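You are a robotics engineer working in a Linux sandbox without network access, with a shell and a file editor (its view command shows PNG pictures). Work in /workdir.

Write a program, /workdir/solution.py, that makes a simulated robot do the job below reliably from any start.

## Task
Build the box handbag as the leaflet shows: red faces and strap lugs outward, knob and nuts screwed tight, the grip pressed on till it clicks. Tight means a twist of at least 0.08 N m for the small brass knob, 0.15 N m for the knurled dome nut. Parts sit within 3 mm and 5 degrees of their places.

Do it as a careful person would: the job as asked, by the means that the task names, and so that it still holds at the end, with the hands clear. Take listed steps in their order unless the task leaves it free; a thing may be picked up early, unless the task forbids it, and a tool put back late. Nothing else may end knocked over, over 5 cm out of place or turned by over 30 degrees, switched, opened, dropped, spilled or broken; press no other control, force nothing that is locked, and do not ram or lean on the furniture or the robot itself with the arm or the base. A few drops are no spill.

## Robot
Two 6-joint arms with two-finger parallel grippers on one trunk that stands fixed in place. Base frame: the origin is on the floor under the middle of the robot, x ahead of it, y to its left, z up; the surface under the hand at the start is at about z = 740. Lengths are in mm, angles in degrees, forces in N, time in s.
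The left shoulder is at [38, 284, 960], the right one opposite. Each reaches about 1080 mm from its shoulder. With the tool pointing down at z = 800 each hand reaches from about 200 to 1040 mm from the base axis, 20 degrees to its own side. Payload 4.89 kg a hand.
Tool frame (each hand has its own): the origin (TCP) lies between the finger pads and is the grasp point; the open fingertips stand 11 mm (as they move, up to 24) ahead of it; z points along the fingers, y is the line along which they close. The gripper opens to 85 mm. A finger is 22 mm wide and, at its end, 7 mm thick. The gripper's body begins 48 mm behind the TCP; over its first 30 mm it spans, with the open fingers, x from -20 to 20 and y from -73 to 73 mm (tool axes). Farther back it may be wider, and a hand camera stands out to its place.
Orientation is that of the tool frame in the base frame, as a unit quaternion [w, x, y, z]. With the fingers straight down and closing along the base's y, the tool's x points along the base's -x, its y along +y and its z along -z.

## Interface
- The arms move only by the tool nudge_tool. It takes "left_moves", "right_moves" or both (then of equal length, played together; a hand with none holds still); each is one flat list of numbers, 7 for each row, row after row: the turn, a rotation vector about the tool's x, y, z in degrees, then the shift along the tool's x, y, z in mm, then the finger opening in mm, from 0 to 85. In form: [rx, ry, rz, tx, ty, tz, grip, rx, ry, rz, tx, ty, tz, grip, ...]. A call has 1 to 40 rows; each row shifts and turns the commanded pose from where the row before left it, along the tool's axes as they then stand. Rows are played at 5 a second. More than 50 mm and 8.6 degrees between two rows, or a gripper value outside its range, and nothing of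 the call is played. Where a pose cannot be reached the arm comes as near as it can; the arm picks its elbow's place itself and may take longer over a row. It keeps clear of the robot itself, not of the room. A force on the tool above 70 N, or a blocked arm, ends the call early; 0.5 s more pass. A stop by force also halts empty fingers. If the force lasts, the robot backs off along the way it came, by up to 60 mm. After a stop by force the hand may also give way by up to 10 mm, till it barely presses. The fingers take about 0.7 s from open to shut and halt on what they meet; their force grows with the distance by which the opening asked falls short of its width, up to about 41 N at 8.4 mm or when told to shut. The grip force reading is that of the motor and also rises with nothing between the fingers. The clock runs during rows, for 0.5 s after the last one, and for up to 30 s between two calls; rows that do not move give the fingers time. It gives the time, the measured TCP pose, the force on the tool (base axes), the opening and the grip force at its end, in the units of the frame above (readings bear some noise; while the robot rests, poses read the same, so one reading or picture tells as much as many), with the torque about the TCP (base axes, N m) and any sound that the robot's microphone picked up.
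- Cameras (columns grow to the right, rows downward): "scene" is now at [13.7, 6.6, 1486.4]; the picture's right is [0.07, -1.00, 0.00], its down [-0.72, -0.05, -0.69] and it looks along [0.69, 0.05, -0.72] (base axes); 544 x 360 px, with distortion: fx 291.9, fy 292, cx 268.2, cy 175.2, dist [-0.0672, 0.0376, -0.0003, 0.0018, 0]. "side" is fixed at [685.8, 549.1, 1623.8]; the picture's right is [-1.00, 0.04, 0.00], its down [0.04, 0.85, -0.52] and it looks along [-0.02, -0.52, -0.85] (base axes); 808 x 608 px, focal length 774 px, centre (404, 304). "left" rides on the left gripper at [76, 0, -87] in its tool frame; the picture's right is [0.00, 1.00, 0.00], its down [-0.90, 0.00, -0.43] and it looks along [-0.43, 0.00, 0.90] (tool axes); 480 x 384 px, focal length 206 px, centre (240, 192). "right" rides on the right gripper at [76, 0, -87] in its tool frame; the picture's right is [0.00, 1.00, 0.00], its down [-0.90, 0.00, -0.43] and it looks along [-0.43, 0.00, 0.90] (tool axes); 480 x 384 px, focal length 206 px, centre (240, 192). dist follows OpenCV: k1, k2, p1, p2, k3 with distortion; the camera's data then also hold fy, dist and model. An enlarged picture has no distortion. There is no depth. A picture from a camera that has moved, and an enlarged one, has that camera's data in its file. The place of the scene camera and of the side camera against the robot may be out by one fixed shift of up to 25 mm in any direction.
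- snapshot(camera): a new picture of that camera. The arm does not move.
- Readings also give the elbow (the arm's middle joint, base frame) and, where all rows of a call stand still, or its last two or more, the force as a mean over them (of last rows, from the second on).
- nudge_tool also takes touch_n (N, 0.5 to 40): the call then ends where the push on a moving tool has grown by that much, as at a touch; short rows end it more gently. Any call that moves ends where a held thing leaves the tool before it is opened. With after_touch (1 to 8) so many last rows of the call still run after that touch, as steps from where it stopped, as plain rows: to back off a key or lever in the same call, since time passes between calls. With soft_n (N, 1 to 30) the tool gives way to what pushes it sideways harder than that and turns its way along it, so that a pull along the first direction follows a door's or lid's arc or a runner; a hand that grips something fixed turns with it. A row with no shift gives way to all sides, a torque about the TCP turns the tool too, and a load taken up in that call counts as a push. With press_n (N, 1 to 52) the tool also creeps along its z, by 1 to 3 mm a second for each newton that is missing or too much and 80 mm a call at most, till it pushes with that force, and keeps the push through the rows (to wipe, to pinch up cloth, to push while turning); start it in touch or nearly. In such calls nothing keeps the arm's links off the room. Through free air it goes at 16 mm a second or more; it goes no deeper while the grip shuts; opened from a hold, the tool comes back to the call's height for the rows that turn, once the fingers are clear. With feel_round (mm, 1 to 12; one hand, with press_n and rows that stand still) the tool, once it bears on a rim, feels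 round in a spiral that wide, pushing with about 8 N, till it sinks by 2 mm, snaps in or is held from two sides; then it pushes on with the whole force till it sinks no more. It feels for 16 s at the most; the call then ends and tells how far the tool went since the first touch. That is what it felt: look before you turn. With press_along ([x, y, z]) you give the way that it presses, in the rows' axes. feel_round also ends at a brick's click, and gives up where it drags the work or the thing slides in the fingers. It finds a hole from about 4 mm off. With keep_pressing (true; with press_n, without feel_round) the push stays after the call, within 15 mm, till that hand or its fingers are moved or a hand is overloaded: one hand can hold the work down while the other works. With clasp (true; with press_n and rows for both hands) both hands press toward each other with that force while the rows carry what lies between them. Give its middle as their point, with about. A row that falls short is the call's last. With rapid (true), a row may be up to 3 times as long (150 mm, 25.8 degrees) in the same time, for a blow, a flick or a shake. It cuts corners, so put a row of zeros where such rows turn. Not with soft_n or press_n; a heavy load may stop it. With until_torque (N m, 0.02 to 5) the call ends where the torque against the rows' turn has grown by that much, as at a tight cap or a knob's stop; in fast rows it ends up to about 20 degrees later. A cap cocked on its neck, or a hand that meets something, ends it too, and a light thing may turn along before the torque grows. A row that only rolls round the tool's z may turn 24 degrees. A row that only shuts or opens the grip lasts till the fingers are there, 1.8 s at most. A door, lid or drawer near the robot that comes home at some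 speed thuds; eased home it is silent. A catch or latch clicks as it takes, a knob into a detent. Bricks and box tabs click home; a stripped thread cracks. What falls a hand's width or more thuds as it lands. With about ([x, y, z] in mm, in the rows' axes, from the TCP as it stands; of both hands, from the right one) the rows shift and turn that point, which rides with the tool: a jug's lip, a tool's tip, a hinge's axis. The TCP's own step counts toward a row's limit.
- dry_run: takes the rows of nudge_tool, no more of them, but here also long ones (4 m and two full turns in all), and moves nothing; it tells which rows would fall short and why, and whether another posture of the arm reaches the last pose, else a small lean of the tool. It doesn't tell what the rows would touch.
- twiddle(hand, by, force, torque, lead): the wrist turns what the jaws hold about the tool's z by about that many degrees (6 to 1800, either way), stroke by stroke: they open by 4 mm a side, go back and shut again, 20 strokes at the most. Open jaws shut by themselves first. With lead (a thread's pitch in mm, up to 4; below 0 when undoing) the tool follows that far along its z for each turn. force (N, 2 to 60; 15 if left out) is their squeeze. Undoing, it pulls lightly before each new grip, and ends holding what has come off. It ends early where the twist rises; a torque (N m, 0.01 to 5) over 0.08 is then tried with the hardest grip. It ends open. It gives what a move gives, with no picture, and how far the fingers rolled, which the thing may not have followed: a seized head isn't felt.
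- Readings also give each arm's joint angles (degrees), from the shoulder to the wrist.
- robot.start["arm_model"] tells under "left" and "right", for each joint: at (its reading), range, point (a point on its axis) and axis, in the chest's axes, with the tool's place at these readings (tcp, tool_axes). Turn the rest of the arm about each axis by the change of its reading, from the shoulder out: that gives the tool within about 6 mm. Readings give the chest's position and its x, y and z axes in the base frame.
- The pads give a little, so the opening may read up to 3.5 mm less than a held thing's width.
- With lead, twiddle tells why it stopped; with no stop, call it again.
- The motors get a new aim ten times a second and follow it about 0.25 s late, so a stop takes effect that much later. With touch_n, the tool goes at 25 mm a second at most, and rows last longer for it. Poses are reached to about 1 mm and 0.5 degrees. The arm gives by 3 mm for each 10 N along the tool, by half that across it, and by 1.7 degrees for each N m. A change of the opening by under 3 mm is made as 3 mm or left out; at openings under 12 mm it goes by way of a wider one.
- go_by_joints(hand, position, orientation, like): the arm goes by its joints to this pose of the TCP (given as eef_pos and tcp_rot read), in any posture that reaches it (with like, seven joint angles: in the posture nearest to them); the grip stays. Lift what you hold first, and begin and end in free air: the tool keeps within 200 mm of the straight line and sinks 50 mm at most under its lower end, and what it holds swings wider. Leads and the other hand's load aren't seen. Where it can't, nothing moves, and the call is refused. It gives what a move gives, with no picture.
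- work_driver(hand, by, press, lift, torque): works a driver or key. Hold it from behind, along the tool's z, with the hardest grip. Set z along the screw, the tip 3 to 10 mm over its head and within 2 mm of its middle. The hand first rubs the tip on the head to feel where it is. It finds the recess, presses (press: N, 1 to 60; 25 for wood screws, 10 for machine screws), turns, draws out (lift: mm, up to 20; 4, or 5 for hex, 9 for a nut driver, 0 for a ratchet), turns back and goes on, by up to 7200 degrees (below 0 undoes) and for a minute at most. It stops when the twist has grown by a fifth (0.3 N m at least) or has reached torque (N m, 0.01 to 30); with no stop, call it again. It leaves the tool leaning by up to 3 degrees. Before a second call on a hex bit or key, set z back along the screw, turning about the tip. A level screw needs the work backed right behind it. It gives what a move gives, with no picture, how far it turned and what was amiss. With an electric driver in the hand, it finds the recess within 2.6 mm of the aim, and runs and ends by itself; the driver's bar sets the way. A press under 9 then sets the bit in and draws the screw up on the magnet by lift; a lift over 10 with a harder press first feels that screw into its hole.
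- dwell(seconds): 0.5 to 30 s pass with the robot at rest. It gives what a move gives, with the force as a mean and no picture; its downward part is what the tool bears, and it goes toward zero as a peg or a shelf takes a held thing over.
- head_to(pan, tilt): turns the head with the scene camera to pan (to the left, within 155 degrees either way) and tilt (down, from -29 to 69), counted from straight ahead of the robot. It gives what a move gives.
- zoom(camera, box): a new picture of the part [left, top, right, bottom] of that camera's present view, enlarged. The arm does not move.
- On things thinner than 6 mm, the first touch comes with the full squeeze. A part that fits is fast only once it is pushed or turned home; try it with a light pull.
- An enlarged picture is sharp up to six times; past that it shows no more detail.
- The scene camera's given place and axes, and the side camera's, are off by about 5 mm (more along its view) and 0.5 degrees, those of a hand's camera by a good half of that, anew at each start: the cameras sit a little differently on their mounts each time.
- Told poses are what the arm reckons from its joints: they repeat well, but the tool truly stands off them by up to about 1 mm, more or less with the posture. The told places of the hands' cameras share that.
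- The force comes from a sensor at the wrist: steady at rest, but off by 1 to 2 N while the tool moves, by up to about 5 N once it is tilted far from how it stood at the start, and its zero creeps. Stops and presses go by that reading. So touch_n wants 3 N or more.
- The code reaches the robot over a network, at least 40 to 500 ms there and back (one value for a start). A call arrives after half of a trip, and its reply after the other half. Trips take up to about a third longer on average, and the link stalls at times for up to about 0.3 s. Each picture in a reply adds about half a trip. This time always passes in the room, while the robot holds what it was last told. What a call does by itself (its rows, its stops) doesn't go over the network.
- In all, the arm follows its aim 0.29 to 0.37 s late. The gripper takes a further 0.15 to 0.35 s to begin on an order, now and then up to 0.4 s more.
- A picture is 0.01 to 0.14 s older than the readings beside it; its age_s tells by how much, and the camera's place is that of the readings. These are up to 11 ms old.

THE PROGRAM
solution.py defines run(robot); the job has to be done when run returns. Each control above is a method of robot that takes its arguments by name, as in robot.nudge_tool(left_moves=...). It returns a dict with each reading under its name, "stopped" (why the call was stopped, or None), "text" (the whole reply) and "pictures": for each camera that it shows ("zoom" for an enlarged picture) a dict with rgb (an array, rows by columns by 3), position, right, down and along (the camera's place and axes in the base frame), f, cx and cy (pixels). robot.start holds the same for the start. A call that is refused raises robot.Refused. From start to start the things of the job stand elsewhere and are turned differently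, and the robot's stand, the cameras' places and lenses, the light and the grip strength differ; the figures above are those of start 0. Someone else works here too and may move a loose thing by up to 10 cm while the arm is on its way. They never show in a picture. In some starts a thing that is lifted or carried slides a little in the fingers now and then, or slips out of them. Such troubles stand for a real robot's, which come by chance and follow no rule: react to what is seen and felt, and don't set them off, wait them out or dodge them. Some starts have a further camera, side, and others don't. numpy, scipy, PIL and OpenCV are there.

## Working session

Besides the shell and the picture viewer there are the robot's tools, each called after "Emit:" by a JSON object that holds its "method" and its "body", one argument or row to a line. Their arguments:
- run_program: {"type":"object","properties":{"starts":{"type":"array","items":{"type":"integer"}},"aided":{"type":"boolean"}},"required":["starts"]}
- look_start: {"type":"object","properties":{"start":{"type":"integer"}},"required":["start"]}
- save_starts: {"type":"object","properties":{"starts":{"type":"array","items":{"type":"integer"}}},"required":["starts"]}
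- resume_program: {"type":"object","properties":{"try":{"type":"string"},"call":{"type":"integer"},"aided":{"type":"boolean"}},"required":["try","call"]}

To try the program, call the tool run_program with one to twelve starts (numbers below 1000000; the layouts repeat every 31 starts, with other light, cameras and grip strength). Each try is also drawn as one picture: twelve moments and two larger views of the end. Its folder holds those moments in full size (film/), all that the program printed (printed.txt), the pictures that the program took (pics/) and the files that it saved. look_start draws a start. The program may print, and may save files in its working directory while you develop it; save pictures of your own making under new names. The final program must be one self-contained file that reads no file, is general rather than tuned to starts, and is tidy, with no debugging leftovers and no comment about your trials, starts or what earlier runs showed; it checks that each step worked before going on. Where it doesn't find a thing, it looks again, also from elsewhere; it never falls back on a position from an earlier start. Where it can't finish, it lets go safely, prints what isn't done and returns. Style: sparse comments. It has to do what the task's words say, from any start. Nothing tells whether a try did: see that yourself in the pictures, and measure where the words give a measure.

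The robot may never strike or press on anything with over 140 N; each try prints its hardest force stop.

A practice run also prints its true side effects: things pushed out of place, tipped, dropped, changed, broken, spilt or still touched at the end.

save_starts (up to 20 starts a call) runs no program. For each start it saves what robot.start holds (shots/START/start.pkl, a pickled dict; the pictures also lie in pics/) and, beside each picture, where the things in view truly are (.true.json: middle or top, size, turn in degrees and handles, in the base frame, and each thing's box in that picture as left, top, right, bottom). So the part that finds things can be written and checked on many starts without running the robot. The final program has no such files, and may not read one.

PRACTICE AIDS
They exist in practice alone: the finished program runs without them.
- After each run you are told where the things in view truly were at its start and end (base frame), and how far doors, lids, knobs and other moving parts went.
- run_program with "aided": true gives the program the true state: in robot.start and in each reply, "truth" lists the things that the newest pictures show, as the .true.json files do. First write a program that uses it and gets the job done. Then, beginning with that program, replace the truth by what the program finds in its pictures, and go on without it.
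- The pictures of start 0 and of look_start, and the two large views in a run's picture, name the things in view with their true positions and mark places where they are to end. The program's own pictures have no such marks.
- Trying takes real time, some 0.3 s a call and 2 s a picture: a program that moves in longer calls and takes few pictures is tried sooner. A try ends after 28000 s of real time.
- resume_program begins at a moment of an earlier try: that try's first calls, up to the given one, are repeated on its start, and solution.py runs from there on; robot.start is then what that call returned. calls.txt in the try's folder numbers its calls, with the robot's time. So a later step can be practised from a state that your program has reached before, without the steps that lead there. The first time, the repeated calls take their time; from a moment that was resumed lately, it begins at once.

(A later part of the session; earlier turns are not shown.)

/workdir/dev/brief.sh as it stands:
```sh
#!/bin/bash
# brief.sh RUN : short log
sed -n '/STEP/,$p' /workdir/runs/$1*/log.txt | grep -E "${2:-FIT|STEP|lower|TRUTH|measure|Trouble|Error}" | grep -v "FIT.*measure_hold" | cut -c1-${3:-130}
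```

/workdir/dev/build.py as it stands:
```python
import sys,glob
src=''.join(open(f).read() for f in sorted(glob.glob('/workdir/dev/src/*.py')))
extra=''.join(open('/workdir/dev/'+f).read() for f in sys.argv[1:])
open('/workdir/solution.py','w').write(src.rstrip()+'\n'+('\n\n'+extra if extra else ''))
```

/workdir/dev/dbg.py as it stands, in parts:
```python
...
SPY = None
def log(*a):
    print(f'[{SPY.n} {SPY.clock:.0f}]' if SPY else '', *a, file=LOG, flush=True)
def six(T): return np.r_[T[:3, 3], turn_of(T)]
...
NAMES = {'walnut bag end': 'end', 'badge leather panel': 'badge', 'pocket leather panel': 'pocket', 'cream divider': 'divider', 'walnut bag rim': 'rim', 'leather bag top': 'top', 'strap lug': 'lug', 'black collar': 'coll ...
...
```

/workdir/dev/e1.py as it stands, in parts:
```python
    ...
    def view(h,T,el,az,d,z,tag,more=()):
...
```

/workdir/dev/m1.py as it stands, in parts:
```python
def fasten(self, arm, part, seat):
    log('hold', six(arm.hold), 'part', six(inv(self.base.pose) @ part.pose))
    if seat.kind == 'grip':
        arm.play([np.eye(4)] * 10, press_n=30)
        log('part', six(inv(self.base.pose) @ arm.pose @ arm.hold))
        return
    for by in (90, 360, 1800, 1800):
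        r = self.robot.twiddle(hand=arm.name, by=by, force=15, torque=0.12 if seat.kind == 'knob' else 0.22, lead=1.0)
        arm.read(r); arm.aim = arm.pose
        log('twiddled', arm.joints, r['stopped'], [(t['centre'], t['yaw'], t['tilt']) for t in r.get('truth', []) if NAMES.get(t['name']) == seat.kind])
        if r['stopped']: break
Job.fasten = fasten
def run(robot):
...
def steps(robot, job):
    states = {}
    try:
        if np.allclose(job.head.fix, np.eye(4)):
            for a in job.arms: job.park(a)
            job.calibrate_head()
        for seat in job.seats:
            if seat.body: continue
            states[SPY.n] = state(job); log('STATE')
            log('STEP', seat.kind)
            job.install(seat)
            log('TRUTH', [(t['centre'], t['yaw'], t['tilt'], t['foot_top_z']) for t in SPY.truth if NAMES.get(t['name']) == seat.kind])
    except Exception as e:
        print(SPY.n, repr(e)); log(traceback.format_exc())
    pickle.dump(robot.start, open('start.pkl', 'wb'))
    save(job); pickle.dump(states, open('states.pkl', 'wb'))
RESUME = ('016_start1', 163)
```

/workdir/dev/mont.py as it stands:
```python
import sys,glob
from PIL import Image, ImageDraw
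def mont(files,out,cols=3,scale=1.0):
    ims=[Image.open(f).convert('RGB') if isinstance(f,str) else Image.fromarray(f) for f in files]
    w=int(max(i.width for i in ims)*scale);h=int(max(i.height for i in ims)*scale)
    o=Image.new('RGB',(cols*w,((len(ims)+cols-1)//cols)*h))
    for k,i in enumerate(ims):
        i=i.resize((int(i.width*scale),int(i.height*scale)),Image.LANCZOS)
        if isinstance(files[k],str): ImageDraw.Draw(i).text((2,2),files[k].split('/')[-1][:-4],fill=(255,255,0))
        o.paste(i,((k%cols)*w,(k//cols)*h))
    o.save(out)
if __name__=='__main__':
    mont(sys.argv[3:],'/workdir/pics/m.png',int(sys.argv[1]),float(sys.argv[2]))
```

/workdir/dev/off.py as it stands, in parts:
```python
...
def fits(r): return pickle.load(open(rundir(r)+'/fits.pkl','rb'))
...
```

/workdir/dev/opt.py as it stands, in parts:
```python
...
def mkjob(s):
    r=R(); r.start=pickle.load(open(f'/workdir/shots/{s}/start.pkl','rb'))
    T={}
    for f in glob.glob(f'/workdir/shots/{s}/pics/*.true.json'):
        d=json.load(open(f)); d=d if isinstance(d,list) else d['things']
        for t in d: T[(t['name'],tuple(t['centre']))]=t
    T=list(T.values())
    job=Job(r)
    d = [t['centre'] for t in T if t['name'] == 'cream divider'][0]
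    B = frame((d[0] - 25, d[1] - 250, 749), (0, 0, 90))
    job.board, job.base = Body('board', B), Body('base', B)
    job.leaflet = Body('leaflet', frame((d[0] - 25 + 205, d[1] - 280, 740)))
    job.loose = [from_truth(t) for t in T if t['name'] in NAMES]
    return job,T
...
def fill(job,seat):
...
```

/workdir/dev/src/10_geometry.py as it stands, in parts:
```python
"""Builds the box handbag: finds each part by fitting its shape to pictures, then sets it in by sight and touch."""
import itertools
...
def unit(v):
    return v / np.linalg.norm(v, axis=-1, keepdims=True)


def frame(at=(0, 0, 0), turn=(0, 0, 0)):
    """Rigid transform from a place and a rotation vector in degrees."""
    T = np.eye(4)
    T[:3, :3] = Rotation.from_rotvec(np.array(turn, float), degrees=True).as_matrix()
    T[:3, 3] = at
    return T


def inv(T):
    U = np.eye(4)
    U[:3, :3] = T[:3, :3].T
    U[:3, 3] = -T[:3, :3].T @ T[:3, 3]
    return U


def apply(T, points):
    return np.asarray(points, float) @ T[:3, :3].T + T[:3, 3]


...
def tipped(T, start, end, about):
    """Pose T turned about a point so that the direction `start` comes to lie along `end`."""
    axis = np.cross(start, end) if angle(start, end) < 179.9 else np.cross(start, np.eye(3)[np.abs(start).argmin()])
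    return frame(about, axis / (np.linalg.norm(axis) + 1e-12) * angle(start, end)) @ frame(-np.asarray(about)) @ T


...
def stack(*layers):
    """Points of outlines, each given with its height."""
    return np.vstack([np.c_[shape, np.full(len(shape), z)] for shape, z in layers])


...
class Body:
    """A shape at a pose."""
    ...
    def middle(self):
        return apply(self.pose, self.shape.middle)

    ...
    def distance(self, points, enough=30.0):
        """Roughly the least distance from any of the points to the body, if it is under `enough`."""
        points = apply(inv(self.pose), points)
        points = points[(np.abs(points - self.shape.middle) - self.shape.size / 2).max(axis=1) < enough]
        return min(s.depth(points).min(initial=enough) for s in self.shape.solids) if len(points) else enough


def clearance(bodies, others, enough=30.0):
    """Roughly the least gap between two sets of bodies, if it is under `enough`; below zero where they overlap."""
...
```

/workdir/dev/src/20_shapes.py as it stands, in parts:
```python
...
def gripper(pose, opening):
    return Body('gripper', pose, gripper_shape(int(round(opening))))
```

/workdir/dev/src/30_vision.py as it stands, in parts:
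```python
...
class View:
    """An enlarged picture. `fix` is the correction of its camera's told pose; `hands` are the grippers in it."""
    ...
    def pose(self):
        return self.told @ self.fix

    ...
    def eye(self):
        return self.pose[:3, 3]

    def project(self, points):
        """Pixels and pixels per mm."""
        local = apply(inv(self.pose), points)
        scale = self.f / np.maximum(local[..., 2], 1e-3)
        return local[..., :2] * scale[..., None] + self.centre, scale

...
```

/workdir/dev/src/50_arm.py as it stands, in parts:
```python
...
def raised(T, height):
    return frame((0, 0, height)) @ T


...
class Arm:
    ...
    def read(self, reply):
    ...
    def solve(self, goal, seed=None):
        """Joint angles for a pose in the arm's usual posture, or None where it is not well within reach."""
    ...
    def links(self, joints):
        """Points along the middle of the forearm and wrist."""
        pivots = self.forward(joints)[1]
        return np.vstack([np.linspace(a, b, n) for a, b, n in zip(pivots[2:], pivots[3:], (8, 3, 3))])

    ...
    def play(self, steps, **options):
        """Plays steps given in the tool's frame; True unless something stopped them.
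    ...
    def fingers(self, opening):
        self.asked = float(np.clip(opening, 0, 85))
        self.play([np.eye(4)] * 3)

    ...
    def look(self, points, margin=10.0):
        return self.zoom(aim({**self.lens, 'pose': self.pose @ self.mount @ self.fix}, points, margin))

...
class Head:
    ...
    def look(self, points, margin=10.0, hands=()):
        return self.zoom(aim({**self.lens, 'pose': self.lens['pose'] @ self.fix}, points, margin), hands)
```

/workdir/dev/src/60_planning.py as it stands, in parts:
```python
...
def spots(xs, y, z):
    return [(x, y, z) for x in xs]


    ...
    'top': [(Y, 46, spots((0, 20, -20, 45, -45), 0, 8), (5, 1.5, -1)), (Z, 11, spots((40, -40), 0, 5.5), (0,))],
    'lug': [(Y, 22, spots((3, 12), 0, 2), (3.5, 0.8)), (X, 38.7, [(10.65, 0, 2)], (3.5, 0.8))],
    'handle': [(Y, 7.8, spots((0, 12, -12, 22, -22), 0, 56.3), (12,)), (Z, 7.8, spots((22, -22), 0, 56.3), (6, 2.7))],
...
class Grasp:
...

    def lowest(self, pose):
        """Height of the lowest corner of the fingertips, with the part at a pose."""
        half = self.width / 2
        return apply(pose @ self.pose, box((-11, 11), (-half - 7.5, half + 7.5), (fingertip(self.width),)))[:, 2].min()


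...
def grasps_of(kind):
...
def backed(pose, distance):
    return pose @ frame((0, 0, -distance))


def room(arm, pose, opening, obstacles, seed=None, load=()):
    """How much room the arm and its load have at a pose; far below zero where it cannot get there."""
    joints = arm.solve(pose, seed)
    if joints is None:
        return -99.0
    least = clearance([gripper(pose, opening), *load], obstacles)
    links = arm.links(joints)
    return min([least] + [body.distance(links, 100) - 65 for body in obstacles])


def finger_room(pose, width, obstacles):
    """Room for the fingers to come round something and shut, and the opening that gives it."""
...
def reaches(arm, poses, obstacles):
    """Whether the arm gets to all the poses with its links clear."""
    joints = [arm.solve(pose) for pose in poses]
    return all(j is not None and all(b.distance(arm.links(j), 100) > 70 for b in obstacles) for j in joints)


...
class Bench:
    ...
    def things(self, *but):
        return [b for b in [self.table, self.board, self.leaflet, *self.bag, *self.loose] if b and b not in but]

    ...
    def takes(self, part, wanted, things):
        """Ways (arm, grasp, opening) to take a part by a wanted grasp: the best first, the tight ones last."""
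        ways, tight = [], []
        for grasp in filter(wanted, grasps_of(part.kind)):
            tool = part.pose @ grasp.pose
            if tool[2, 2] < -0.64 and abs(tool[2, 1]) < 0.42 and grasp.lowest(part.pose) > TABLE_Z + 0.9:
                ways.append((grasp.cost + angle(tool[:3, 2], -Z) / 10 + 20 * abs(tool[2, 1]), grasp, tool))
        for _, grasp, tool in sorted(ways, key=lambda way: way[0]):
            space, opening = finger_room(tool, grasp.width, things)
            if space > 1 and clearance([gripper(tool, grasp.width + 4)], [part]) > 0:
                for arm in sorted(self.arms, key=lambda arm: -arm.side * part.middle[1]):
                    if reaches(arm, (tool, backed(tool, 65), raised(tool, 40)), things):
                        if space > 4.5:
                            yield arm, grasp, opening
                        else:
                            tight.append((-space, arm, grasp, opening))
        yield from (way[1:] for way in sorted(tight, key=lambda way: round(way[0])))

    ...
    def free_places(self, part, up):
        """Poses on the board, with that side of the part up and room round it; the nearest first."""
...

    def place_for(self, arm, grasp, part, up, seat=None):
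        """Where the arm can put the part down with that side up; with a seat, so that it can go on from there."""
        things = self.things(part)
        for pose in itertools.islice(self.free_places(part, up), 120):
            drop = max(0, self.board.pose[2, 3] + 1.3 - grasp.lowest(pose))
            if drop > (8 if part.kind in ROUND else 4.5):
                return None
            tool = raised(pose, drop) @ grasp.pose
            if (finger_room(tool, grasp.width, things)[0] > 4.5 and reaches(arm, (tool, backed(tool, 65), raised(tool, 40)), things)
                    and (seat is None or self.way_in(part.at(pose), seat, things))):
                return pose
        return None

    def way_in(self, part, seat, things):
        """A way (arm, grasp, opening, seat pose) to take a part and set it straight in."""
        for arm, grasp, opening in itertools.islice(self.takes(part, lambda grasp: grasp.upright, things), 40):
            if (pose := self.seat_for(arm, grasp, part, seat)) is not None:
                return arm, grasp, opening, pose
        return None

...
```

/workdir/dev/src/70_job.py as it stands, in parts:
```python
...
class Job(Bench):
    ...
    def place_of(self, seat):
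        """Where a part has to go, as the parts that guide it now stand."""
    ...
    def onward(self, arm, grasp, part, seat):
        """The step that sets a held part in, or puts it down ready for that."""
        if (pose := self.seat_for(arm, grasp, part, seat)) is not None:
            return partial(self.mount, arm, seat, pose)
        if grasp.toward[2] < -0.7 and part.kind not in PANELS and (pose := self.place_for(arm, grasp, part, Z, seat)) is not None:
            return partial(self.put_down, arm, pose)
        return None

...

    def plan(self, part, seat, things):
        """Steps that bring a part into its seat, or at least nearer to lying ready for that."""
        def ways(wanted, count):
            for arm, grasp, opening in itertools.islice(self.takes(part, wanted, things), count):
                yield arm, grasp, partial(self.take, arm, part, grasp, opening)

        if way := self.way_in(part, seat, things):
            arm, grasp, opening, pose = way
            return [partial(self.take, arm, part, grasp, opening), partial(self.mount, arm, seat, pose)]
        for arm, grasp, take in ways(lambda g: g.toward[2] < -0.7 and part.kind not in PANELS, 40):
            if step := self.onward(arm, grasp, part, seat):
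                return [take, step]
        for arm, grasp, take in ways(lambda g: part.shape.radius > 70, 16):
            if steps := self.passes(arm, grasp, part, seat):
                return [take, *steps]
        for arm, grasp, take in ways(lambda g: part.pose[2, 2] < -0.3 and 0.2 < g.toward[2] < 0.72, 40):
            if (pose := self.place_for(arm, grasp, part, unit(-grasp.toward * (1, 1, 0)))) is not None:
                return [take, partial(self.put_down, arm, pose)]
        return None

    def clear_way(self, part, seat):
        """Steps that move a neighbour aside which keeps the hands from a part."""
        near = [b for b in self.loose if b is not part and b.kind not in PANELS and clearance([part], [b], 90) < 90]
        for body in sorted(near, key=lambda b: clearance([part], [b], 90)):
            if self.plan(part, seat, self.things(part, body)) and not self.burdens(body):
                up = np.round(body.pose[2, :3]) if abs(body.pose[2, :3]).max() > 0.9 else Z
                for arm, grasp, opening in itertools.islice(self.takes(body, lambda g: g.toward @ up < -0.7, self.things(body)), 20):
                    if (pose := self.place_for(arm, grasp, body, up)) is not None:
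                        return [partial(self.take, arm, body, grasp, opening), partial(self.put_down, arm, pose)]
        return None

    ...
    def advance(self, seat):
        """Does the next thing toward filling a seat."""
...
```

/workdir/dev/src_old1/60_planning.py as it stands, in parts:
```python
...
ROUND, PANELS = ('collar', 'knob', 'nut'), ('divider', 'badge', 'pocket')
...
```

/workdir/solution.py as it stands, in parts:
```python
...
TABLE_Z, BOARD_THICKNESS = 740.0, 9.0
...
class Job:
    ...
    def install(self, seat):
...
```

```bash
cd /workdir; export OMP_NUM_THREADS=1 OPENBLAS_NUM_THREADS=1; cat > dev/opt2.py <<'EOF'
exec(open('/workdir/dev/opt.py').read().split("if __name__")[0])
UPS={'end':[X,-X,Y,-Z],'divider':[Y],'badge':[Y,-Y],'rim':[Y],'top':[unit(np.array([0,.3,-1])),unit(np.array([.1,0,-1])),Y],'lug':[Z],'handle':[unit(np.array([0,1,-.1]))],'grip':[Y,-Z],'collar':[Y],'knob':[Y,-Z],'nut':[Y,-Z,unit(np.array([0,1,-.6]))]}
def case(a):
    kind,up,s=a;rng=np.random.default_rng(s+len(kind)*100)
    job,T=mkjob(s)
    for seat in job.seats:
        if seat.kind==kind: break
        p=next((p for p in job.loose if p.kind==seat.kind),None)
        if p: job.loose.remove(p)
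        seat.body=Body(seat.kind,job.place_of(seat))
    parts=[p for p in job.loose if p.kind==kind]
    for p in parts[1:]: job.loose.remove(p)
    part=parts[0]
    ly=tipped(np.eye(4),up,Z,(0,0,0))@frame(-part.shape.middle);ly=raised(ly,-apply(ly,part.shape.corners)[:,2].min())
    while True:
        part.pose=job.board.pose@frame((rng.uniform(-300,300),rng.uniform(-80,170),0),(0,0,rng.uniform(0,360)))@ly
        if clearance([part],[Body('fittings',job.board.pose)]+job.things(part,job.board,job.table))>12: break
    at=apply(inv(job.board.pose),part.middle).round()
    out,t=fill(job,seat)
    return kind,up.round(1),s,at[:2],' '.join(out),round(t)
if __name__=='__main__':
    from multiprocessing import Pool
    kinds=sys.argv[1:] or UPS
    for r in Pool(2).imap(case,[(k,u,s) for k in kinds for u in UPS[k] for s in (0,6,12)]): print(*r,flush=True)
EOF
time timeout 570 python3 dev/opt2.py
```

```text
end [1. 0. 0.] 0 [244. 152.] FAIL[array([-152.,  244.,   10.])] 0
end [1. 0. 0.] 6 [216. 162.] l45 P:end l0 0
end [1. 0. 0.] 12 [285. 121.] l45 P:end l0 0
end [-1. -0. -0.] 0 [244. 152.] l45 P:end l0 0
end [-1. -0. -0.] 6 [216. 162.] FAIL[array([-162.,  216.,   10.])] 0
end [-1. -0. -0.] 12 [285. 121.] FAIL[array([-121.,  285.,   10.])] 0
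end [0. 1. 0.] 0 [244. 152.] l45 P:end l0 0
end [0. 1. 0.] 6 [216. 162.] l45 P:end l0 1
end [0. 1. 0.] 12 [-213.   54.] FAIL[array([ -54., -213.,   29.])] 1
end [-0. -0. -1.] 0 [244. 152.] l45 P:end l45 P:end l0 0
end [-0. -0. -1.] 6 [216. 162.] r45 P:end l45 P:end l0 0
end [-0. -0. -1.] 12 [-213.   54.] r45 P:end r45 P:end r0 0
divider [0. 1. 0.] 0 [174. 120.] l0 H 0
divider [0. 1. 0.] 6 [246. 153.] l0 H 0
divider [0. 1. 0.] 12 [228. 148.] l0 H 0
badge [0. 1. 0.] 0 [208. 143.] l0 H 0
badge [0. 1. 0.] 6 [261. 154.] l0 H 0
badge [0. 1. 0.] 12 [283. 141.] l0 H 0
badge [-0. -1. -0.] 0 [208. 143.] l0 H 0
badge [-0. -1. -0.] 6 [261. 154.] l0 H 0
badge [-0. -1. -0.] 12 [283. 141.] l0 H 0
rim [0. 1. 0.] 0 [244. 152.] l0 H 0
rim [0. 1. 0.] 6 [216. 162.] l0 H 0
rim [0. 1. 0.] 12 [-294.   72.] r0 H 0
top [ 0.   0.3 -1. ] 0 [254. 143.] l17 H P:top l0 1
top [ 0.   0.3 -1. ] 6 [216. 162.] l17 H P:top l0 1
top [ 0.   0.3 -1. ] 12 [-213.   54.] r17 H P:top l0 3
top [ 0.1  0.  -1. ] 0 [254. 143.] l6 H P:top l0 1
top [ 0.1  0.  -1. ] 6 [216. 162.] l6 H P:top l0 1
top [ 0.1  0.  -1. ] 12 [-213.   54.] l6 H P:top r0 2
top [0. 1. 0.] 0 [-149.  108.] r0 H P:top l0 3
top [0. 1. 0.] 6 [-265.   -5.] r0 H P:top l0 4
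top [0. 1. 0.] 12 [-288.   58.] r0 H P:top r0 1
lug [0. 0. 1.] 0 [102.  60.] FAIL[array([-60., 102.,   2.])] 1
lug [0. 0. 1.] 6 [-265.   -5.] r0 0
lug [0. 0. 1.] 12 [-288.   58.] l0 0
handle [ 0.   1.  -0.1] 0 [279. 128.] l6 H P:handle r0 2
handle [ 0.   1.  -0.1] 6 [-257.  102.] r6 H P:handle r0 1
handle [ 0.   1.  -0.1] 12 [-248.  -72.] r6 H P:handle r0 1
grip [0. 1. 0.] 0 [-181.   73.] FAIL[array([ -73., -181.,    9.])] 0
grip [0. 1. 0.] 6 [-256.  -60.] r45 P:grip r0 0
grip [0. 1. 0.] 12 [-236.   82.] r45 P:grip l0 0
grip [-0. -0. -1.] 0 [-181.   73.] r45 P:grip FAIL[array([-100., -180.,    9.])] 1
grip [-0. -0. -1.] 6 [-256.  -60.] r45 P:grip r45 P:grip r0 2
grip [-0. -0. -1.] 12 [-236.   82.] r45 P:grip FAIL[array([ -70., -210.,    9.])] 1
collar [0. 1. 0.] 0 [229. 107.] l45 P:collar l0 1
collar [0. 1. 0.] 6 [165. 103.] FAIL[array([-103.,  165.,    9.])] 0
collar [0. 1. 0.] 12 [-206.   -3.] FAIL[array([   3., -206.,    9.])] 1
knob [0. 1. 0.] 0 [-283.  -75.] FAIL[array([  75., -283.,    9.])] 1
knob [0. 1. 0.] 6 [-256.  -60.] r45 P:knob r0 1
knob [0. 1. 0.] 12 [121.  45.] l45 P:knob l0 1
knob [-0. -0. -1.] 0 [-283.  -75.] r45 P:knob FAIL[array([  80., -270.,    9.])] 2
knob [-0. -0. -1.] 6 [-256.  -60.] r45 P:knob r45 P:knob r0 1
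knob [-0. -0. -1.] 12 [121.  45.] l45 P:knob l45 P:knob l0 1
nut [0. 1. 0.] 0 [102.  60.] l45 P:nut l0 1
nut [0. 1. 0.] 6 [-265.   -5.] FAIL[array([   5., -265.,   10.])] 1
nut [0. 1. 0.] 12 [-288.   58.] FAIL[array([ -58., -288.,   10.])] 1
nut [-0. -0. -1.] 0 [102.  60.] l45 P:nut l45 P:nut l0 1
nut [-0. -0. -1.] 6 [-265.   -5.] r45 P:nut r45 P:nut r0 0
nut [-0. -0. -1.] 12 [-288.   58.] r45 P:nut r45 P:nut r0 0
nut [ 0.   0.9 -0.5] 0 [102.  60.] l16 P:nut FAIL[array([-130.,  150.,   10.])] 1
nut [ 0.   0.9 -0.5] 6 [-265.   -5.] r1 P:nut r45 P:nut r0 0
nut [ 0.   0.9 -0.5] 12 [-288.   58.] r1 P:nut FAIL[array([ -70., -270.,   10.])] 1
real	0m24.424s
user	0m46.467s
sys	0m0.320s
```

```bash
cd /workdir; export OMP_NUM_THREADS=1 OPENBLAS_NUM_THREADS=1; python3 - <<'EOF'
def sub(f,a,b,n=1):
    s=open(f).read(); assert a in s,(f,a); open(f,'w').write(s.replace(a,b,n))
f='dev/src/60_planning.py'
s=open(f).read()
a=s.index('    def place_for'); b=s.index('    def way_in')
s=s[:a]+'''    def place_for(self, arm, grasp, part, up, good=lambda: True):
        """Where the arm can put the part down with that side up, and `good` holds once it lies there."""
        things, origin, tries = self.things(part), part.pose, 0
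        for pose in itertools.islice(self.free_places(part, up), 160):
            drop = max(0, self.board.pose[2, 3] + 1.3 - grasp.lowest(pose))
            if drop > (8 if part.kind in ROUND else 4.5) or tries > 12:
                break
            tool = raised(pose, drop) @ grasp.pose
            if finger_room(tool, grasp.width, things)[0] > 4.5 and reaches(arm, (tool, backed(tool, 65), raised(tool, 40)), things):
                part.pose, tries = pose, tries + 1
                fine, part.pose = good(), origin
                if fine:
                    return pose
        return None

'''+s[b:]
s=s.replace('''            if space > 1 and clearance([gripper(tool, grasp.width + 4)], [part]) > 0:
''','''            if space > 1 and grasp.fits(part.shape):
''')
s=s.replace('''    def lowest(self, pose):''','''    def fits(self, shape):
        """Whether the pads meet the part and the rest of the hand does not."""
        shut, ajar = [clearance([gripper(self.pose, max(self.width + d, 0))], [Body('', np.eye(4), shape)]) for d in (-4, 4)]
        return shut < -1.2 and ajar > 0

    def lowest(self, pose):''')
s=s.replace("'lug': [(Y, 22, spots((3, 12), 0, 2), (3.5, 0.8)), (X, 38.7, [(10.65, 0, 2)], (3.5, 0.8))],","'lug': [(Y, 22, spots((3, 12), 0, 2), (3.5, 0.8, -2)), (X, 38.7, [(10.65, 0, 2)], (3.5, 0.8, -2))],")
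open(f,'w').write(s)
f='dev/src/70_job.py'
sub(f,'''        if grasp.toward[2] < -0.7 and part.kind not in PANELS and (pose := self.place_for(arm, grasp, part, Z, seat)) is not None:
            return partial(self.put_down, arm, pose)
''','''        if grasp.toward[2] < -0.7 and part.kind not in PANELS:
            pose = self.place_for(arm, grasp, part, Z, lambda: self.way_in(part, seat, self.things(part)))
            return None if pose is None else partial(self.put_down, arm, pose)
''')
sub(f,"def plan(self, part, seat, things):","def plan(self, part, seat, things, detours=2):")
sub(f,'''        for arm, grasp, take in ways(lambda g: part.pose[2, 2] < -0.3 and 0.2 < g.toward[2] < 0.72, 40):
            if (pose := self.place_for(arm, grasp, part, unit(-grasp.toward * (1, 1, 0)))) is not None:
                return [take, partial(self.put_down, arm, pose)]
''','''        for depth, wanted in itertools.product(range(detours), (lambda g: abs(g.toward[2]) < 0.72, lambda g: g.toward[2] > 0.72)):
            for arm, grasp, take in ways(wanted, 6):
                pose = self.place_for(arm, grasp, part, grasp.upside(part.kind), lambda: self.plan(part, seat, self.things(part), depth))
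                if pose is not None:
                    return [take, partial(self.put_down, arm, pose)]
''')
sub(f,'''                up = np.round(body.pose[2, :3]) if abs(body.pose[2, :3]).max() > 0.9 else Z
                for arm, grasp, opening in itertools.islice(self.takes(body, lambda g: g.toward @ up < -0.7, self.things(body)), 20):
                    if (pose := self.place_for(arm, grasp, body, up)) is not None:
''','''                for arm, grasp, opening in itertools.islice(self.takes(body, None, self.things(body)), 20):
                    if (pose := self.place_for(arm, grasp, body, grasp.upside(body.kind))) is not None:
''')
sub('dev/src/60_planning.py','''    def lowest(self, pose):''','''    def upside(self, kind):
        """The side that comes to lie upward when the part is put down with the hand as upright as can be."""
        up = -self.toward * (1, 1, 1.01 if self.toward[2] < 0 else 0.99)
        axis = np.abs(up).argmax()
        return unit(up * (1, 1, 0)) if kind in ROUND and abs(up[2]) < np.hypot(*up[:2]) else np.eye(3)[axis] * np.sign(up[axis])

    def lowest(self, pose):''')
EOF
time timeout 570 python3 dev/opt2.py end lug grip collar knob nut | grep -E "FAIL|[0-9][0-9]$|lug"
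cat > /tmp/d.py <<'EOF'
exec(open('/workdir/dev/opt.py').read().split("if __name__")[0])
job,T=mkjob(5)
for seat in job.seats[:11]:
    p=min((p for p in job.loose if p.kind==seat.kind),key=lambda p:p.middle[0]);job.loose.remove(p);seat.body=Body(seat.kind,job.place_of(seat))
p=[p for p in job.loose if p.kind=='collar'][0];print(p.middle,job.leaflet.pose[:3,3])
th=job.things(p);n=0
for g in grasps_of('collar'):
    tool=p.pose@g.pose
    if tool[2,2]<-.64 and g.lowest(p.pose)>740.9:
        sp=finger_room(tool,g.width,th)[0]
        if sp>1 and g.fits(p.shape): print(tool[:3,2],tool[:3,0],round(sp,1),[a.solve(tool) is not None for a in job.arms],[reaches(a,(tool,backed(tool,65),raised(tool,40)),th) for a in job.arms]);n+=1
        if n>12:break
EOF
python3 /tmp/d.py
```

```text
lug [0. 0. 1.] 0 [102.  60.] FAIL[array([-60., 102.,   2.])] 2
lug [0. 0. 1.] 6 [-265.   -5.] r0 0
lug [0. 0. 1.] 12 [-288.   58.] l0 0
knob [-0. -0. -1.] 0 [-283.  -75.] r45 P:knob r0 P:knob r45 P:knob r0 53
[903.  50. 745.] [975. -30. 740.]
[ 0.26 -0.   -0.97] [ 0.97 -0.    0.26] 3.0 [True, True] [False, False]
[ 0. -0. -1.] [-1.  0. -0.] 7.0 [True, False] [False, False]
[ 0. -0. -1.] [ 1. -0.  0.] 8.0 [True, False] [False, False]
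[ 0. -0. -1.] [-1.  0. -0.] 7.4 [True, False] [False, False]
[ 0. -0. -1.] [ 1. -0.  0.] 10.0 [False, False] [False, False]
[ 0. -0. -1.] [-1.  0. -0.] 7.0 [True, False] [False, False]
[ 0. -0. -1.] [ 1. -0.  0.] 10.0 [True, False] [False, False]
[-0.26  0.   -0.97] [-0.97  0.    0.26] 13.2 [False, False] [False, False]
[-0.26  0.   -0.97] [ 0.97 -0.   -0.26] 1.6 [False, False] [False, False]
real	1m5.524s
user	1m28.947s
sys	0m0.207s
```

```bash
cd /workdir; export OMP_NUM_THREADS=1 OPENBLAS_NUM_THREADS=1; cat >> /tmp/d.py <<'EOF'
print()
for g in grasps_of('collar'):
    tool=p.pose@g.pose
    if tool[2,2]<-.64 and tool[0,2]>.2 and g.lowest(p.pose)>740.9 and finger_room(tool,g.width,th)[0]>1:
        a=job.arms[0]
        for T in (tool,backed(tool,65),raised(tool,40)):
            j=a.solve(T);print(j, j is not None and [(b.kind,round(b.distance(a.links(j),100))) for b in th if b.distance(a.links(j),100)<99], j is not None and a.links(j)[-4:].round().tolist())
        break
EOF
python3 /tmp/d.py | tail -3
python3 - <<'EOF'
s=open('/workdir/dev/m1.py').read()
a=s.index('def fasten'); b=s.index('Job.fasten')
s=s[:a]+'''def fasten(self, arm, seat):
    def where(tag): log('part', tag, six(inv(self.base.pose) @ arm.pose @ arm.hold), arm.joints[5], [(t['centre'], t['yaw'], t['tilt']) for t in SPY.truth if NAMES.get(t['name']) == seat.kind])
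    where('touch')
    if seat.kind == 'grip':
        for f in (8, 20, 35):
            arm.play([np.eye(4)] * 8, press_n=f); arm.look(arm.load.corners, 30); where(f)
        return
    arm.play([np.eye(4)] * 4, press_n=4); arm.look(arm.load.corners, 30); where('pressed')
    arm.play([frame(turn=(0, 0, 15))] * 3, press_n=4); arm.look(arm.load.corners, 30); where('turned')
    load, arm.load = arm.load, None
    arm.fingers(arm.grasp.width + 8); arm.look(load.corners, 30); where('open')
    arm.play([frame(turn=(0, 0, -15))] * 6); where('back')
    for by in (90, 360, 1800, 1800):
        r = self.robot.twiddle(hand=arm.name, by=by, force=15, torque=0.12 if seat.kind == 'knob' else 0.22, lead=1.0)
        arm.read(r); arm.aim = arm.pose
        arm.look(load.corners, 30); where('twiddled')
        if 'rose' in r['text'] or 'tight' in r['text'] or r['stopped']: break
'''+s[b:]
s=s.replace("            job.install(seat)\n","            while not seat.body: job.advance(seat)\n").replace("RESUME = ('016_start1', 163)","RESUME = ('015_start13', 253)")
open('/workdir/dev/m1.py','w').write(s)
import pickle;print(list(pickle.load(open('/workdir/runs/015_start13/states.pkl','rb'))))
EOF
python3 dev/build.py dbg.py m1.py
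```

```text
[  16.56   66.3    46.54  127.26   94.23 -163.97] [('base', 63), ('end', 68), ('divider', 88), ('badge', 97), ('pocket', 67), ('rim', 61), ('top', 73), ('knob', 90), ('lug', 84), ('collar', 74)] [[741.0, 78.0, 978.0], [741.0, 78.0, 978.0], [800.0, 64.0, 943.0], [860.0, 50.0, 907.0]]
[  16.89   59.61   50.31  124.31   94.31 -163.65] [('base', 89)] [[724.0, 78.0, 1041.0], [724.0, 78.0, 1041.0], [784.0, 64.0, 1005.0], [843.0, 50.0, 969.0]]
[  16.56   63.62   45.79  123.82   94.23 -163.97] [('base', 94), ('rim', 92), ('top', 92), ('lug', 88)] [[741.0, 78.0, 1018.0], [741.0, 78.0, 1018.0], [800.0, 64.0, 983.0], [860.0, 50.0, 947.0]]
[65, 102, 127, 154, 179, 204, 230, 253]
```

```bash
cd /workdir; sed -i 's/b.distance(arm.links(j), 100) > 70/b.distance(arm.links(j), 100) > 60/; s/body.distance(links, 100) - 65/body.distance(links, 100) - 54/' dev/src/60_planning.py; python3 dev/build.py dbg.py m1.py
```

```text
(no output)
```

Emit:
{"method": "resume_program", "body": {
  "try": "015_start13",
  "call": 253,
  "aided": true
}}

```text
start 13: the program ran to its end; ended at 687 s after 69 calls; force stops 0; side effects: none; picture: runs/019_start13/film.png
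truly, at the start (base frame, mm): walnut bag end middle [683.0, 287.0, 790.0], turned -92.0 degrees; walnut bag end middle [887.0, 73.0, 790.0], turned -110.0 degrees; badge leather panel middle [745.0, 300.0, 787.0], turned -90.0 degrees; cream divider middle [795.0, 300.0, 783.0], turned -90.0 degrees; pocket leather panel middle [847.0, 300.0, 787.0], turned 90.0 degrees; walnut bag rim middle [840.0, -200.0, 761.0], turned -90.0 degrees; leather bag top middle [750.0, -200.0, 758.0], turned -90.0 degrees; strap lug middle [650.0, 131.0, 759.0], turned 90.0 degrees; black collar middle [642.0, -113.0, 754.0], turned -45.0 degrees; strap lug middle [650.0, -31.0, 759.0], turned -90.0 degrees; black collar middle [554.0, 176.0, 750.0], turned 102.0 degrees; brass bag handle middle [628.0, -249.0, 779.0], turned 103.0 degrees; small brass knob middle [703.0, -37.0, 757.0], turned -154.0 degrees; black leather grip middle [602.0, 120.0, 757.0], turned -67.0 degrees; knurled dome nut middle [920.0, 203.0, 750.0], turned -89.0 degrees; knurled dome nut middle [582.0, -59.0, 758.0], turned -7.0 degrees
truly, at the end (base frame, mm): walnut bag end middle [769.0, -40.0, 806.0], turned -90.0 degrees; walnut bag end middle [769.0, 137.0, 806.0], turned 90.0 degrees; badge leather panel middle [748.0, 49.0, 808.0], turned -90.0 degrees; cream divider middle [770.0, 48.0, 804.0], turned 90.0 degrees; pocket leather panel middle [791.0, 49.0, 808.0], turned 90.0 degrees; walnut bag rim middle [770.0, 48.0, 851.0], turned -90.0 degrees; leather bag top middle [770.0, 48.0, 858.0], turned -89.0 degrees; strap lug middle [774.0, 203.0, 751.0], turned -164.0 degrees; black collar middle [642.0, -113.0, 754.0], turned -45.0 degrees; strap lug middle [650.0, -31.0, 759.0], turned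 -90.0 degrees; black collar middle [553.0, 176.0, 749.0], turned 102.0 degrees; brass bag handle middle [628.0, -249.0, 779.0], turned 103.0 degrees; small brass knob middle [770.0, 48.0, 868.0], turned -87.0 degrees; black leather grip middle [602.0, 120.0, 757.0], turned -67.0 degrees; knurled dome nut middle [920.0, 203.0, 750.0], turned -89.0 degrees; knurled dome nut middle [582.0, -59.0, 758.0], turned -7.0 degrees
322 Trouble('the lug slipped out of the fingers')
```

```bash
cd /workdir; dev/brief.sh 019 "STEP|lower|TRUTH|twidd|Trouble|Error|hold \[|part|DO |press" 520 | tail -100
```

```text
[259 426] STEP knob
[259 426] DO take right knob [ -6.   2.  30.  22. 164.  -3.] 33.8
[267 444] measure_hold 0.67 hold [ 0.02 -0.24  0.31  0.    0.13 -0.  ]
[268 446] DO put_down right [640.  50. 749.   0.   0.  90.]
[273 460] DO take left knob [ -0.   0.  27. 110. 143.  -0.] 33.8
[283 479] measure_hold 0.73 hold [-0.78 -0.39  0.13  0.   -0.02  0.  ]
[284 481] DO mount left knob [  0.   0. 112.   0.   0. -30.]
[288 485] measure_hold 0.7 hold [-0.74 -0.42  0.13  0.   -0.02  0.  ]
[291 494] lower 3.8
[291 494] part touch [ -0.86   1.2  115.8    0.01  -0.23 -30.51] 2.6 [([769.0, 48.0, 873.0], -96.0, 0)]
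[292 495]   nudge l 4 {'press_n': 4} [768.2, 48.3, 891.6] F [-0.2, 0.0, 4.0] T [0.11, 0.03, 0.0] w 17.6 
[293 495] part pressed [ -1.48   0.62 115.75  -0.09  -0.24 -30.55] 2.6 [([769.0, 48.0, 873.0], -96.0, 0)]
[294 497]   nudge l 3 {'press_n': 4} [768.3, 48.6, 891.5] F [1.9, -0.9, 3.0] T [0.13, -0.11, 0.04] w 17.6 
[295 497] part turned [ -1.8    1.44 115.7   -0.1   -0.11 -75.17] -42.1 [([769.0, 48.0, 873.0], -140.0, 0)]
[297 499] part open [ -1.81   1.42 115.71  -0.11  -0.12 -75.18] -42.1 [([769.0, 48.0, 873.0], -140.0, 0)]
[298 502] part back [ -0.13   1.24 114.    -0.1   -0.25  14.66] 47.8 [([769.0, 48.0, 873.0], -140.0, 0)]
[299 510]   twidd l 0 {'hand': 'left', 'by': 90, 'force': 15, 'torque': 0.12, 'lead': 1.0} [768.5, 48.8, 889.9] F [-0.2, -0.3, 0.2] T [0.03, -0.06, -0.02] w 27.7 fingers rolled: 90.0 strokes: 2
[300 510] part twiddled [ -1.53   1.38 113.77  -0.19  -0.17 -75.2 ] -42.1 [([769.0, 48.0, 873.0], 130.0, 0)]
[301 540]   twidd l 0 {'hand': 'left', 'by': 360, 'force': 15, 'torque': 0.12, 'lead': 1.0} [768.8, 49.0, 889.6] F [0.2, -0.6, 0.0] T [0.08, -0.03, 0.01] w 27.7 fingers rolled: 360.0 strokes: 4
[302 540] part twiddled [ -0.87   1.14 113.63   0.42  -0.67 -75.14] -41.9 [([770.0, 48.0, 872.0], 130.0, 0)]
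[303 604]   twidd l 0 {'hand': 'left', 'by': 1800, 'force': 15, 'torque': 0.12, 'lead': 1.0} [769.5, 47.5, 889.8] F [0.3, -0.8, -0.1] T [0.09, 0.0, 0.01] w 27.7 fingers rolled: 1010.0 strokes: 7
[304 604] part twiddled [ -2.04   1.98 113.5    0.29   1.27 174.59] -152.3 [([769.0, 48.0, 870.0], -166.0, 0)]
[305 662]   twidd l 0 {'hand': 'left', 'by': 1800, 'force': 15, 'torque': 0.12, 'lead': 1.0} [769.8, 47.7, 889.0] F [0.4, -0.8, 0.1] T [0.1, 0.04, 0.01] w 27.4 fingers rolled: 646.0 strokes: 6 stopped: the twist at the wrist rose to the torque asked for
[306 662] part twiddled [ -2.49  -0.45 113.11  -1.12  -0.35 -63.6 ] -30.5 [([770.0, 48.0, 868.0], -87.0, 0)]
[312 668] TRUTH [([770.0, 48.0, 868.0], -87.0, 0, [860.0, 876.0])]
[312 668] STEP lug
[312 668] DO take left lug [  3.   0.  25.   0. 180.   0.] 38
[320 682] measure_hold 0.82 hold [ 0.05 -0.27  0.4  -0.   -0.   -0.18]
[321 684] DO mount left lug [ 88.   0. 106.   0.   0.   0.]
                          if room(arm, T, arm.opening, self.things(part), load=[part.at(T @ arm.hold)]) > 11), over))
    raise Trouble(f'the {lost.kind} slipped out of the fingers')
<run_path>.Trouble: the lug slipped out of the fingers
```

```bash
cd /workdir; sed -n '/STEP lug/,$p' runs/019_start13/log.txt | cut -c1-230 | head -16; grep -E "twidd " runs/019_start13/log.txt | cut -c150-420; python3 - <<'EOF'
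exec(open('/workdir/dev/off.py').read())
fs=sorted(glob.glob('/workdir/runs/019_start13/pics/*_zoom.png'))
print(len(fs))
F=fits('019');ims=[]
for i,f in enumerate(F):
    if f['who'] in('hold','sight','measure') : print(i,f['who'],f['after'][0][0],round(f['agree'],2),end='; ')
EOF
```

```text
[312 668] STEP lug
[312 668] DO take left lug [  3.   0.  25.   0. 180.   0.] 38
[313 673]   nudge l 14  [599.9, 203.4, 891.8] F [0.6, -1.0, 0.1] T [0.14, 0.06, 0.0] w 38.5 
[315 675]   nudge l 5  [649.9, 123.5, 847.0] F [0.6, -0.4, -0.3] T [0.06, 0.06, -0.01] w 38.5 
[316 675] FIT16 measure lug 0.85 moved [-0.62 -0.69  0.56 -0.11  1.85 -0.21] mid [649.38 130.31 759.56] 0.2s
[316 675] FIT17 measure lug 0.84 moved [0.14 0.16 0.   0.   0.   0.1 ] mid [649.52 130.48 759.  ] 0.1s
[317 677]   nudge l 3  [649.5, 123.1, 812.0] F [0.4, -0.5, 0.0] T [0.07, 0.02, 0.0] w 38.5 
[318 680]   nudge l 8 {'touch_n': 5} [649.6, 123.2, 782.5] F [0.4, -1.0, 0.6] T [0.14, 0.03, 0.01] w 38.5 
[319 682]   nudge l 3  [649.7, 123.2, 782.7] F [0.8, -0.9, 1.0] T [0.14, 0.02, 0.01] w 22.0 
[320 682] FIT18 measure_hold lug 0.82 moved [-0.32 -0.24 -0.    0.   -0.   -0.18] mid [648.9  130.71 758.8 ] 0.0s
[320 682] measure_hold 0.82 hold [ 0.05 -0.27  0.4  -0.   -0.   -0.18]
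[321 684]   nudge l 5  [648.6, 123.3, 812.8] F [0.8, -0.3, -0.3] T [0.05, 0.09, -0.02] w 22.0 
[321 684] DO mount left lug [ 88.   0. 106.   0.   0.   0.]
[322 686]   nudge l 10  [769.7, 183.8, 929.7] F [0.4, -0.1, -0.6] T [0.03, 0.02, 0.0] w 12.2 heard: thud stopped in row 10 (left hand): the held thing left the tool; the commanded pose is now the measured one
[322 686] Traceback (most recent call last):
  File "solution.py", line 1502, in steps
0.02] w 27.7 fingers rolled: 90.0 strokes: 2
.01] w 27.7 fingers rolled: 360.0 strokes: 4
.01] w 27.7 fingers rolled: 1010.0 strokes: 7
01] w 27.4 fingers rolled: 646.0 strokes: 6 stopped: the twist at the wrist rose to the torque asked for
26
2 measure knob 0.84; 3 measure knob 0.8; 5 hold knob 0.67; 6 measure knob 0.89; 7 measure knob 0.77; 9 hold knob 0.73; 10 sight top 0.92; 13 hold knob 0.7; 16 measure lug 0.85; 17 measure lug 0.84; 19 hold lug 0.82; 
```

```bash
cd /workdir; export OMP_NUM_THREADS=1 OPENBLAS_NUM_THREADS=1; cat > dev/src/40_finding.py <<'EOF'


# ---------------------------------------------------------------- finding things

def find_board(view):
    """A rough pose of the board: the bluish rectangle with warmer wood all round it."""
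    blueness = np.clip(np.log(view.tone[..., 2] / view.tone[..., 0]), -0.3, 0.3)
    blueness -= np.median(blueness)
    border = np.full((74, 160), -1, np.float32)
    border[4:-4, 4:-4], border[10:-10, 10:-10] = 0.75, 0
    border -= border.mean() * (border != 0) / (border != 0).mean()
    grid = 5.0 * np.stack([*np.meshgrid(np.arange(-180, 180), np.arange(-110, 110)), np.zeros((220, 360))], axis=-1)
    found = []
    for yaw in range(50, 131, 2):
        plane = frame((650, 0, TABLE_Z + BOARD_THICKNESS), (0, 0, yaw))
        flat = cv2.remap(blueness, view.project(apply(plane, grid))[0].astype(np.float32), None, cv2.INTER_LINEAR)
        _, score, _, (i, j) = cv2.minMaxLoc(cv2.matchTemplate(flat, border, cv2.TM_CCORR))
        found.append((score / (border > 0).sum(), plane @ frame(grid[j + 37, i + 80] - (2.5, 2.5, 0))))
    score, pose = max(found, key=lambda option: option[0])
    return [pose @ frame(turn=(0, 0, flip)) @ frame((0, -45, 0)) for flip in (0, 180)] if score > 0.12 else []
EOF
cat > /tmp/b.py <<'EOF'
exec(open('/workdir/dev/opt.py').read().split("if __name__")[0].replace("exec(open('/workdir/dev/off.py').read())","exec(open('/workdir/dev/off.py').read())"))
import inspect
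src=open('/workdir/dev/src/40_finding.py').read().replace("    return [pose @","    print(round(score,2),end=' ')\n    return [pose @");exec(src)
for s in range(20):
    job,T=mkjob(s);p=dict(pickle.load(open(f'/workdir/shots/{s}/start.pkl','rb'))['pictures']['scene'])
    K=np.array([[p['f'],0,p['cx']],[0,p.get('fy',p['f']),p['cy']],[0,0,1]]);K2=K.copy();K2[1,1]=p['f']
    if 'dist' in p: p['rgb']=cv2.undistort(p['rgb'],K,np.array(p['dist']),None,K2)
    t=time.time();P=find_board(View(p,'scene'))
    print(s,p['rgb'].shape,round(p['f']),six(inv(job.board.pose)@P[0])[[0,1,5]] if P else None,round(time.time()-t,1))
EOF
python3 /tmp/b.py
```

```text
0.12 0 (360, 544, 3) 292 [ -7.5 -12.5   0. ] 0.4
0.1 1 (360, 544, 3) 275 None 0.4
0.11 2 (360, 544, 3) 230 None 0.4
0.09 3 (360, 544, 3) 261 None 0.4
0.1 4 (360, 544, 3) 250 None 0.5
0.09 5 (360, 544, 3) 232 None 0.5
0.12 6 (360, 544, 3) 234 None 0.4
0.11 7 (360, 544, 3) 233 None 0.5
0.11 8 (360, 544, 3) 252 None 0.5
0.13 9 (360, 544, 3) 244 [12.5 -2.5  0. ] 0.4
0.12 10 (360, 544, 3) 222 None 0.4
0.1 11 (360, 544, 3) 291 None 0.4
0.11 12 (360, 544, 3) 289 None 0.4
0.11 13 (360, 544, 3) 261 None 0.5
0.11 14 (360, 544, 3) 224 None 0.5
0.12 15 (360, 544, 3) 232 [ 2.5 -2.5  0. ] 0.5
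0.1 16 (360, 544, 3) 218 None 0.4
0.11 17 (360, 544, 3) 282 None 0.4
0.09 18 (360, 544, 3) 244 None 0.4
0.1 19 (360, 544, 3) 229 None 0.5
```

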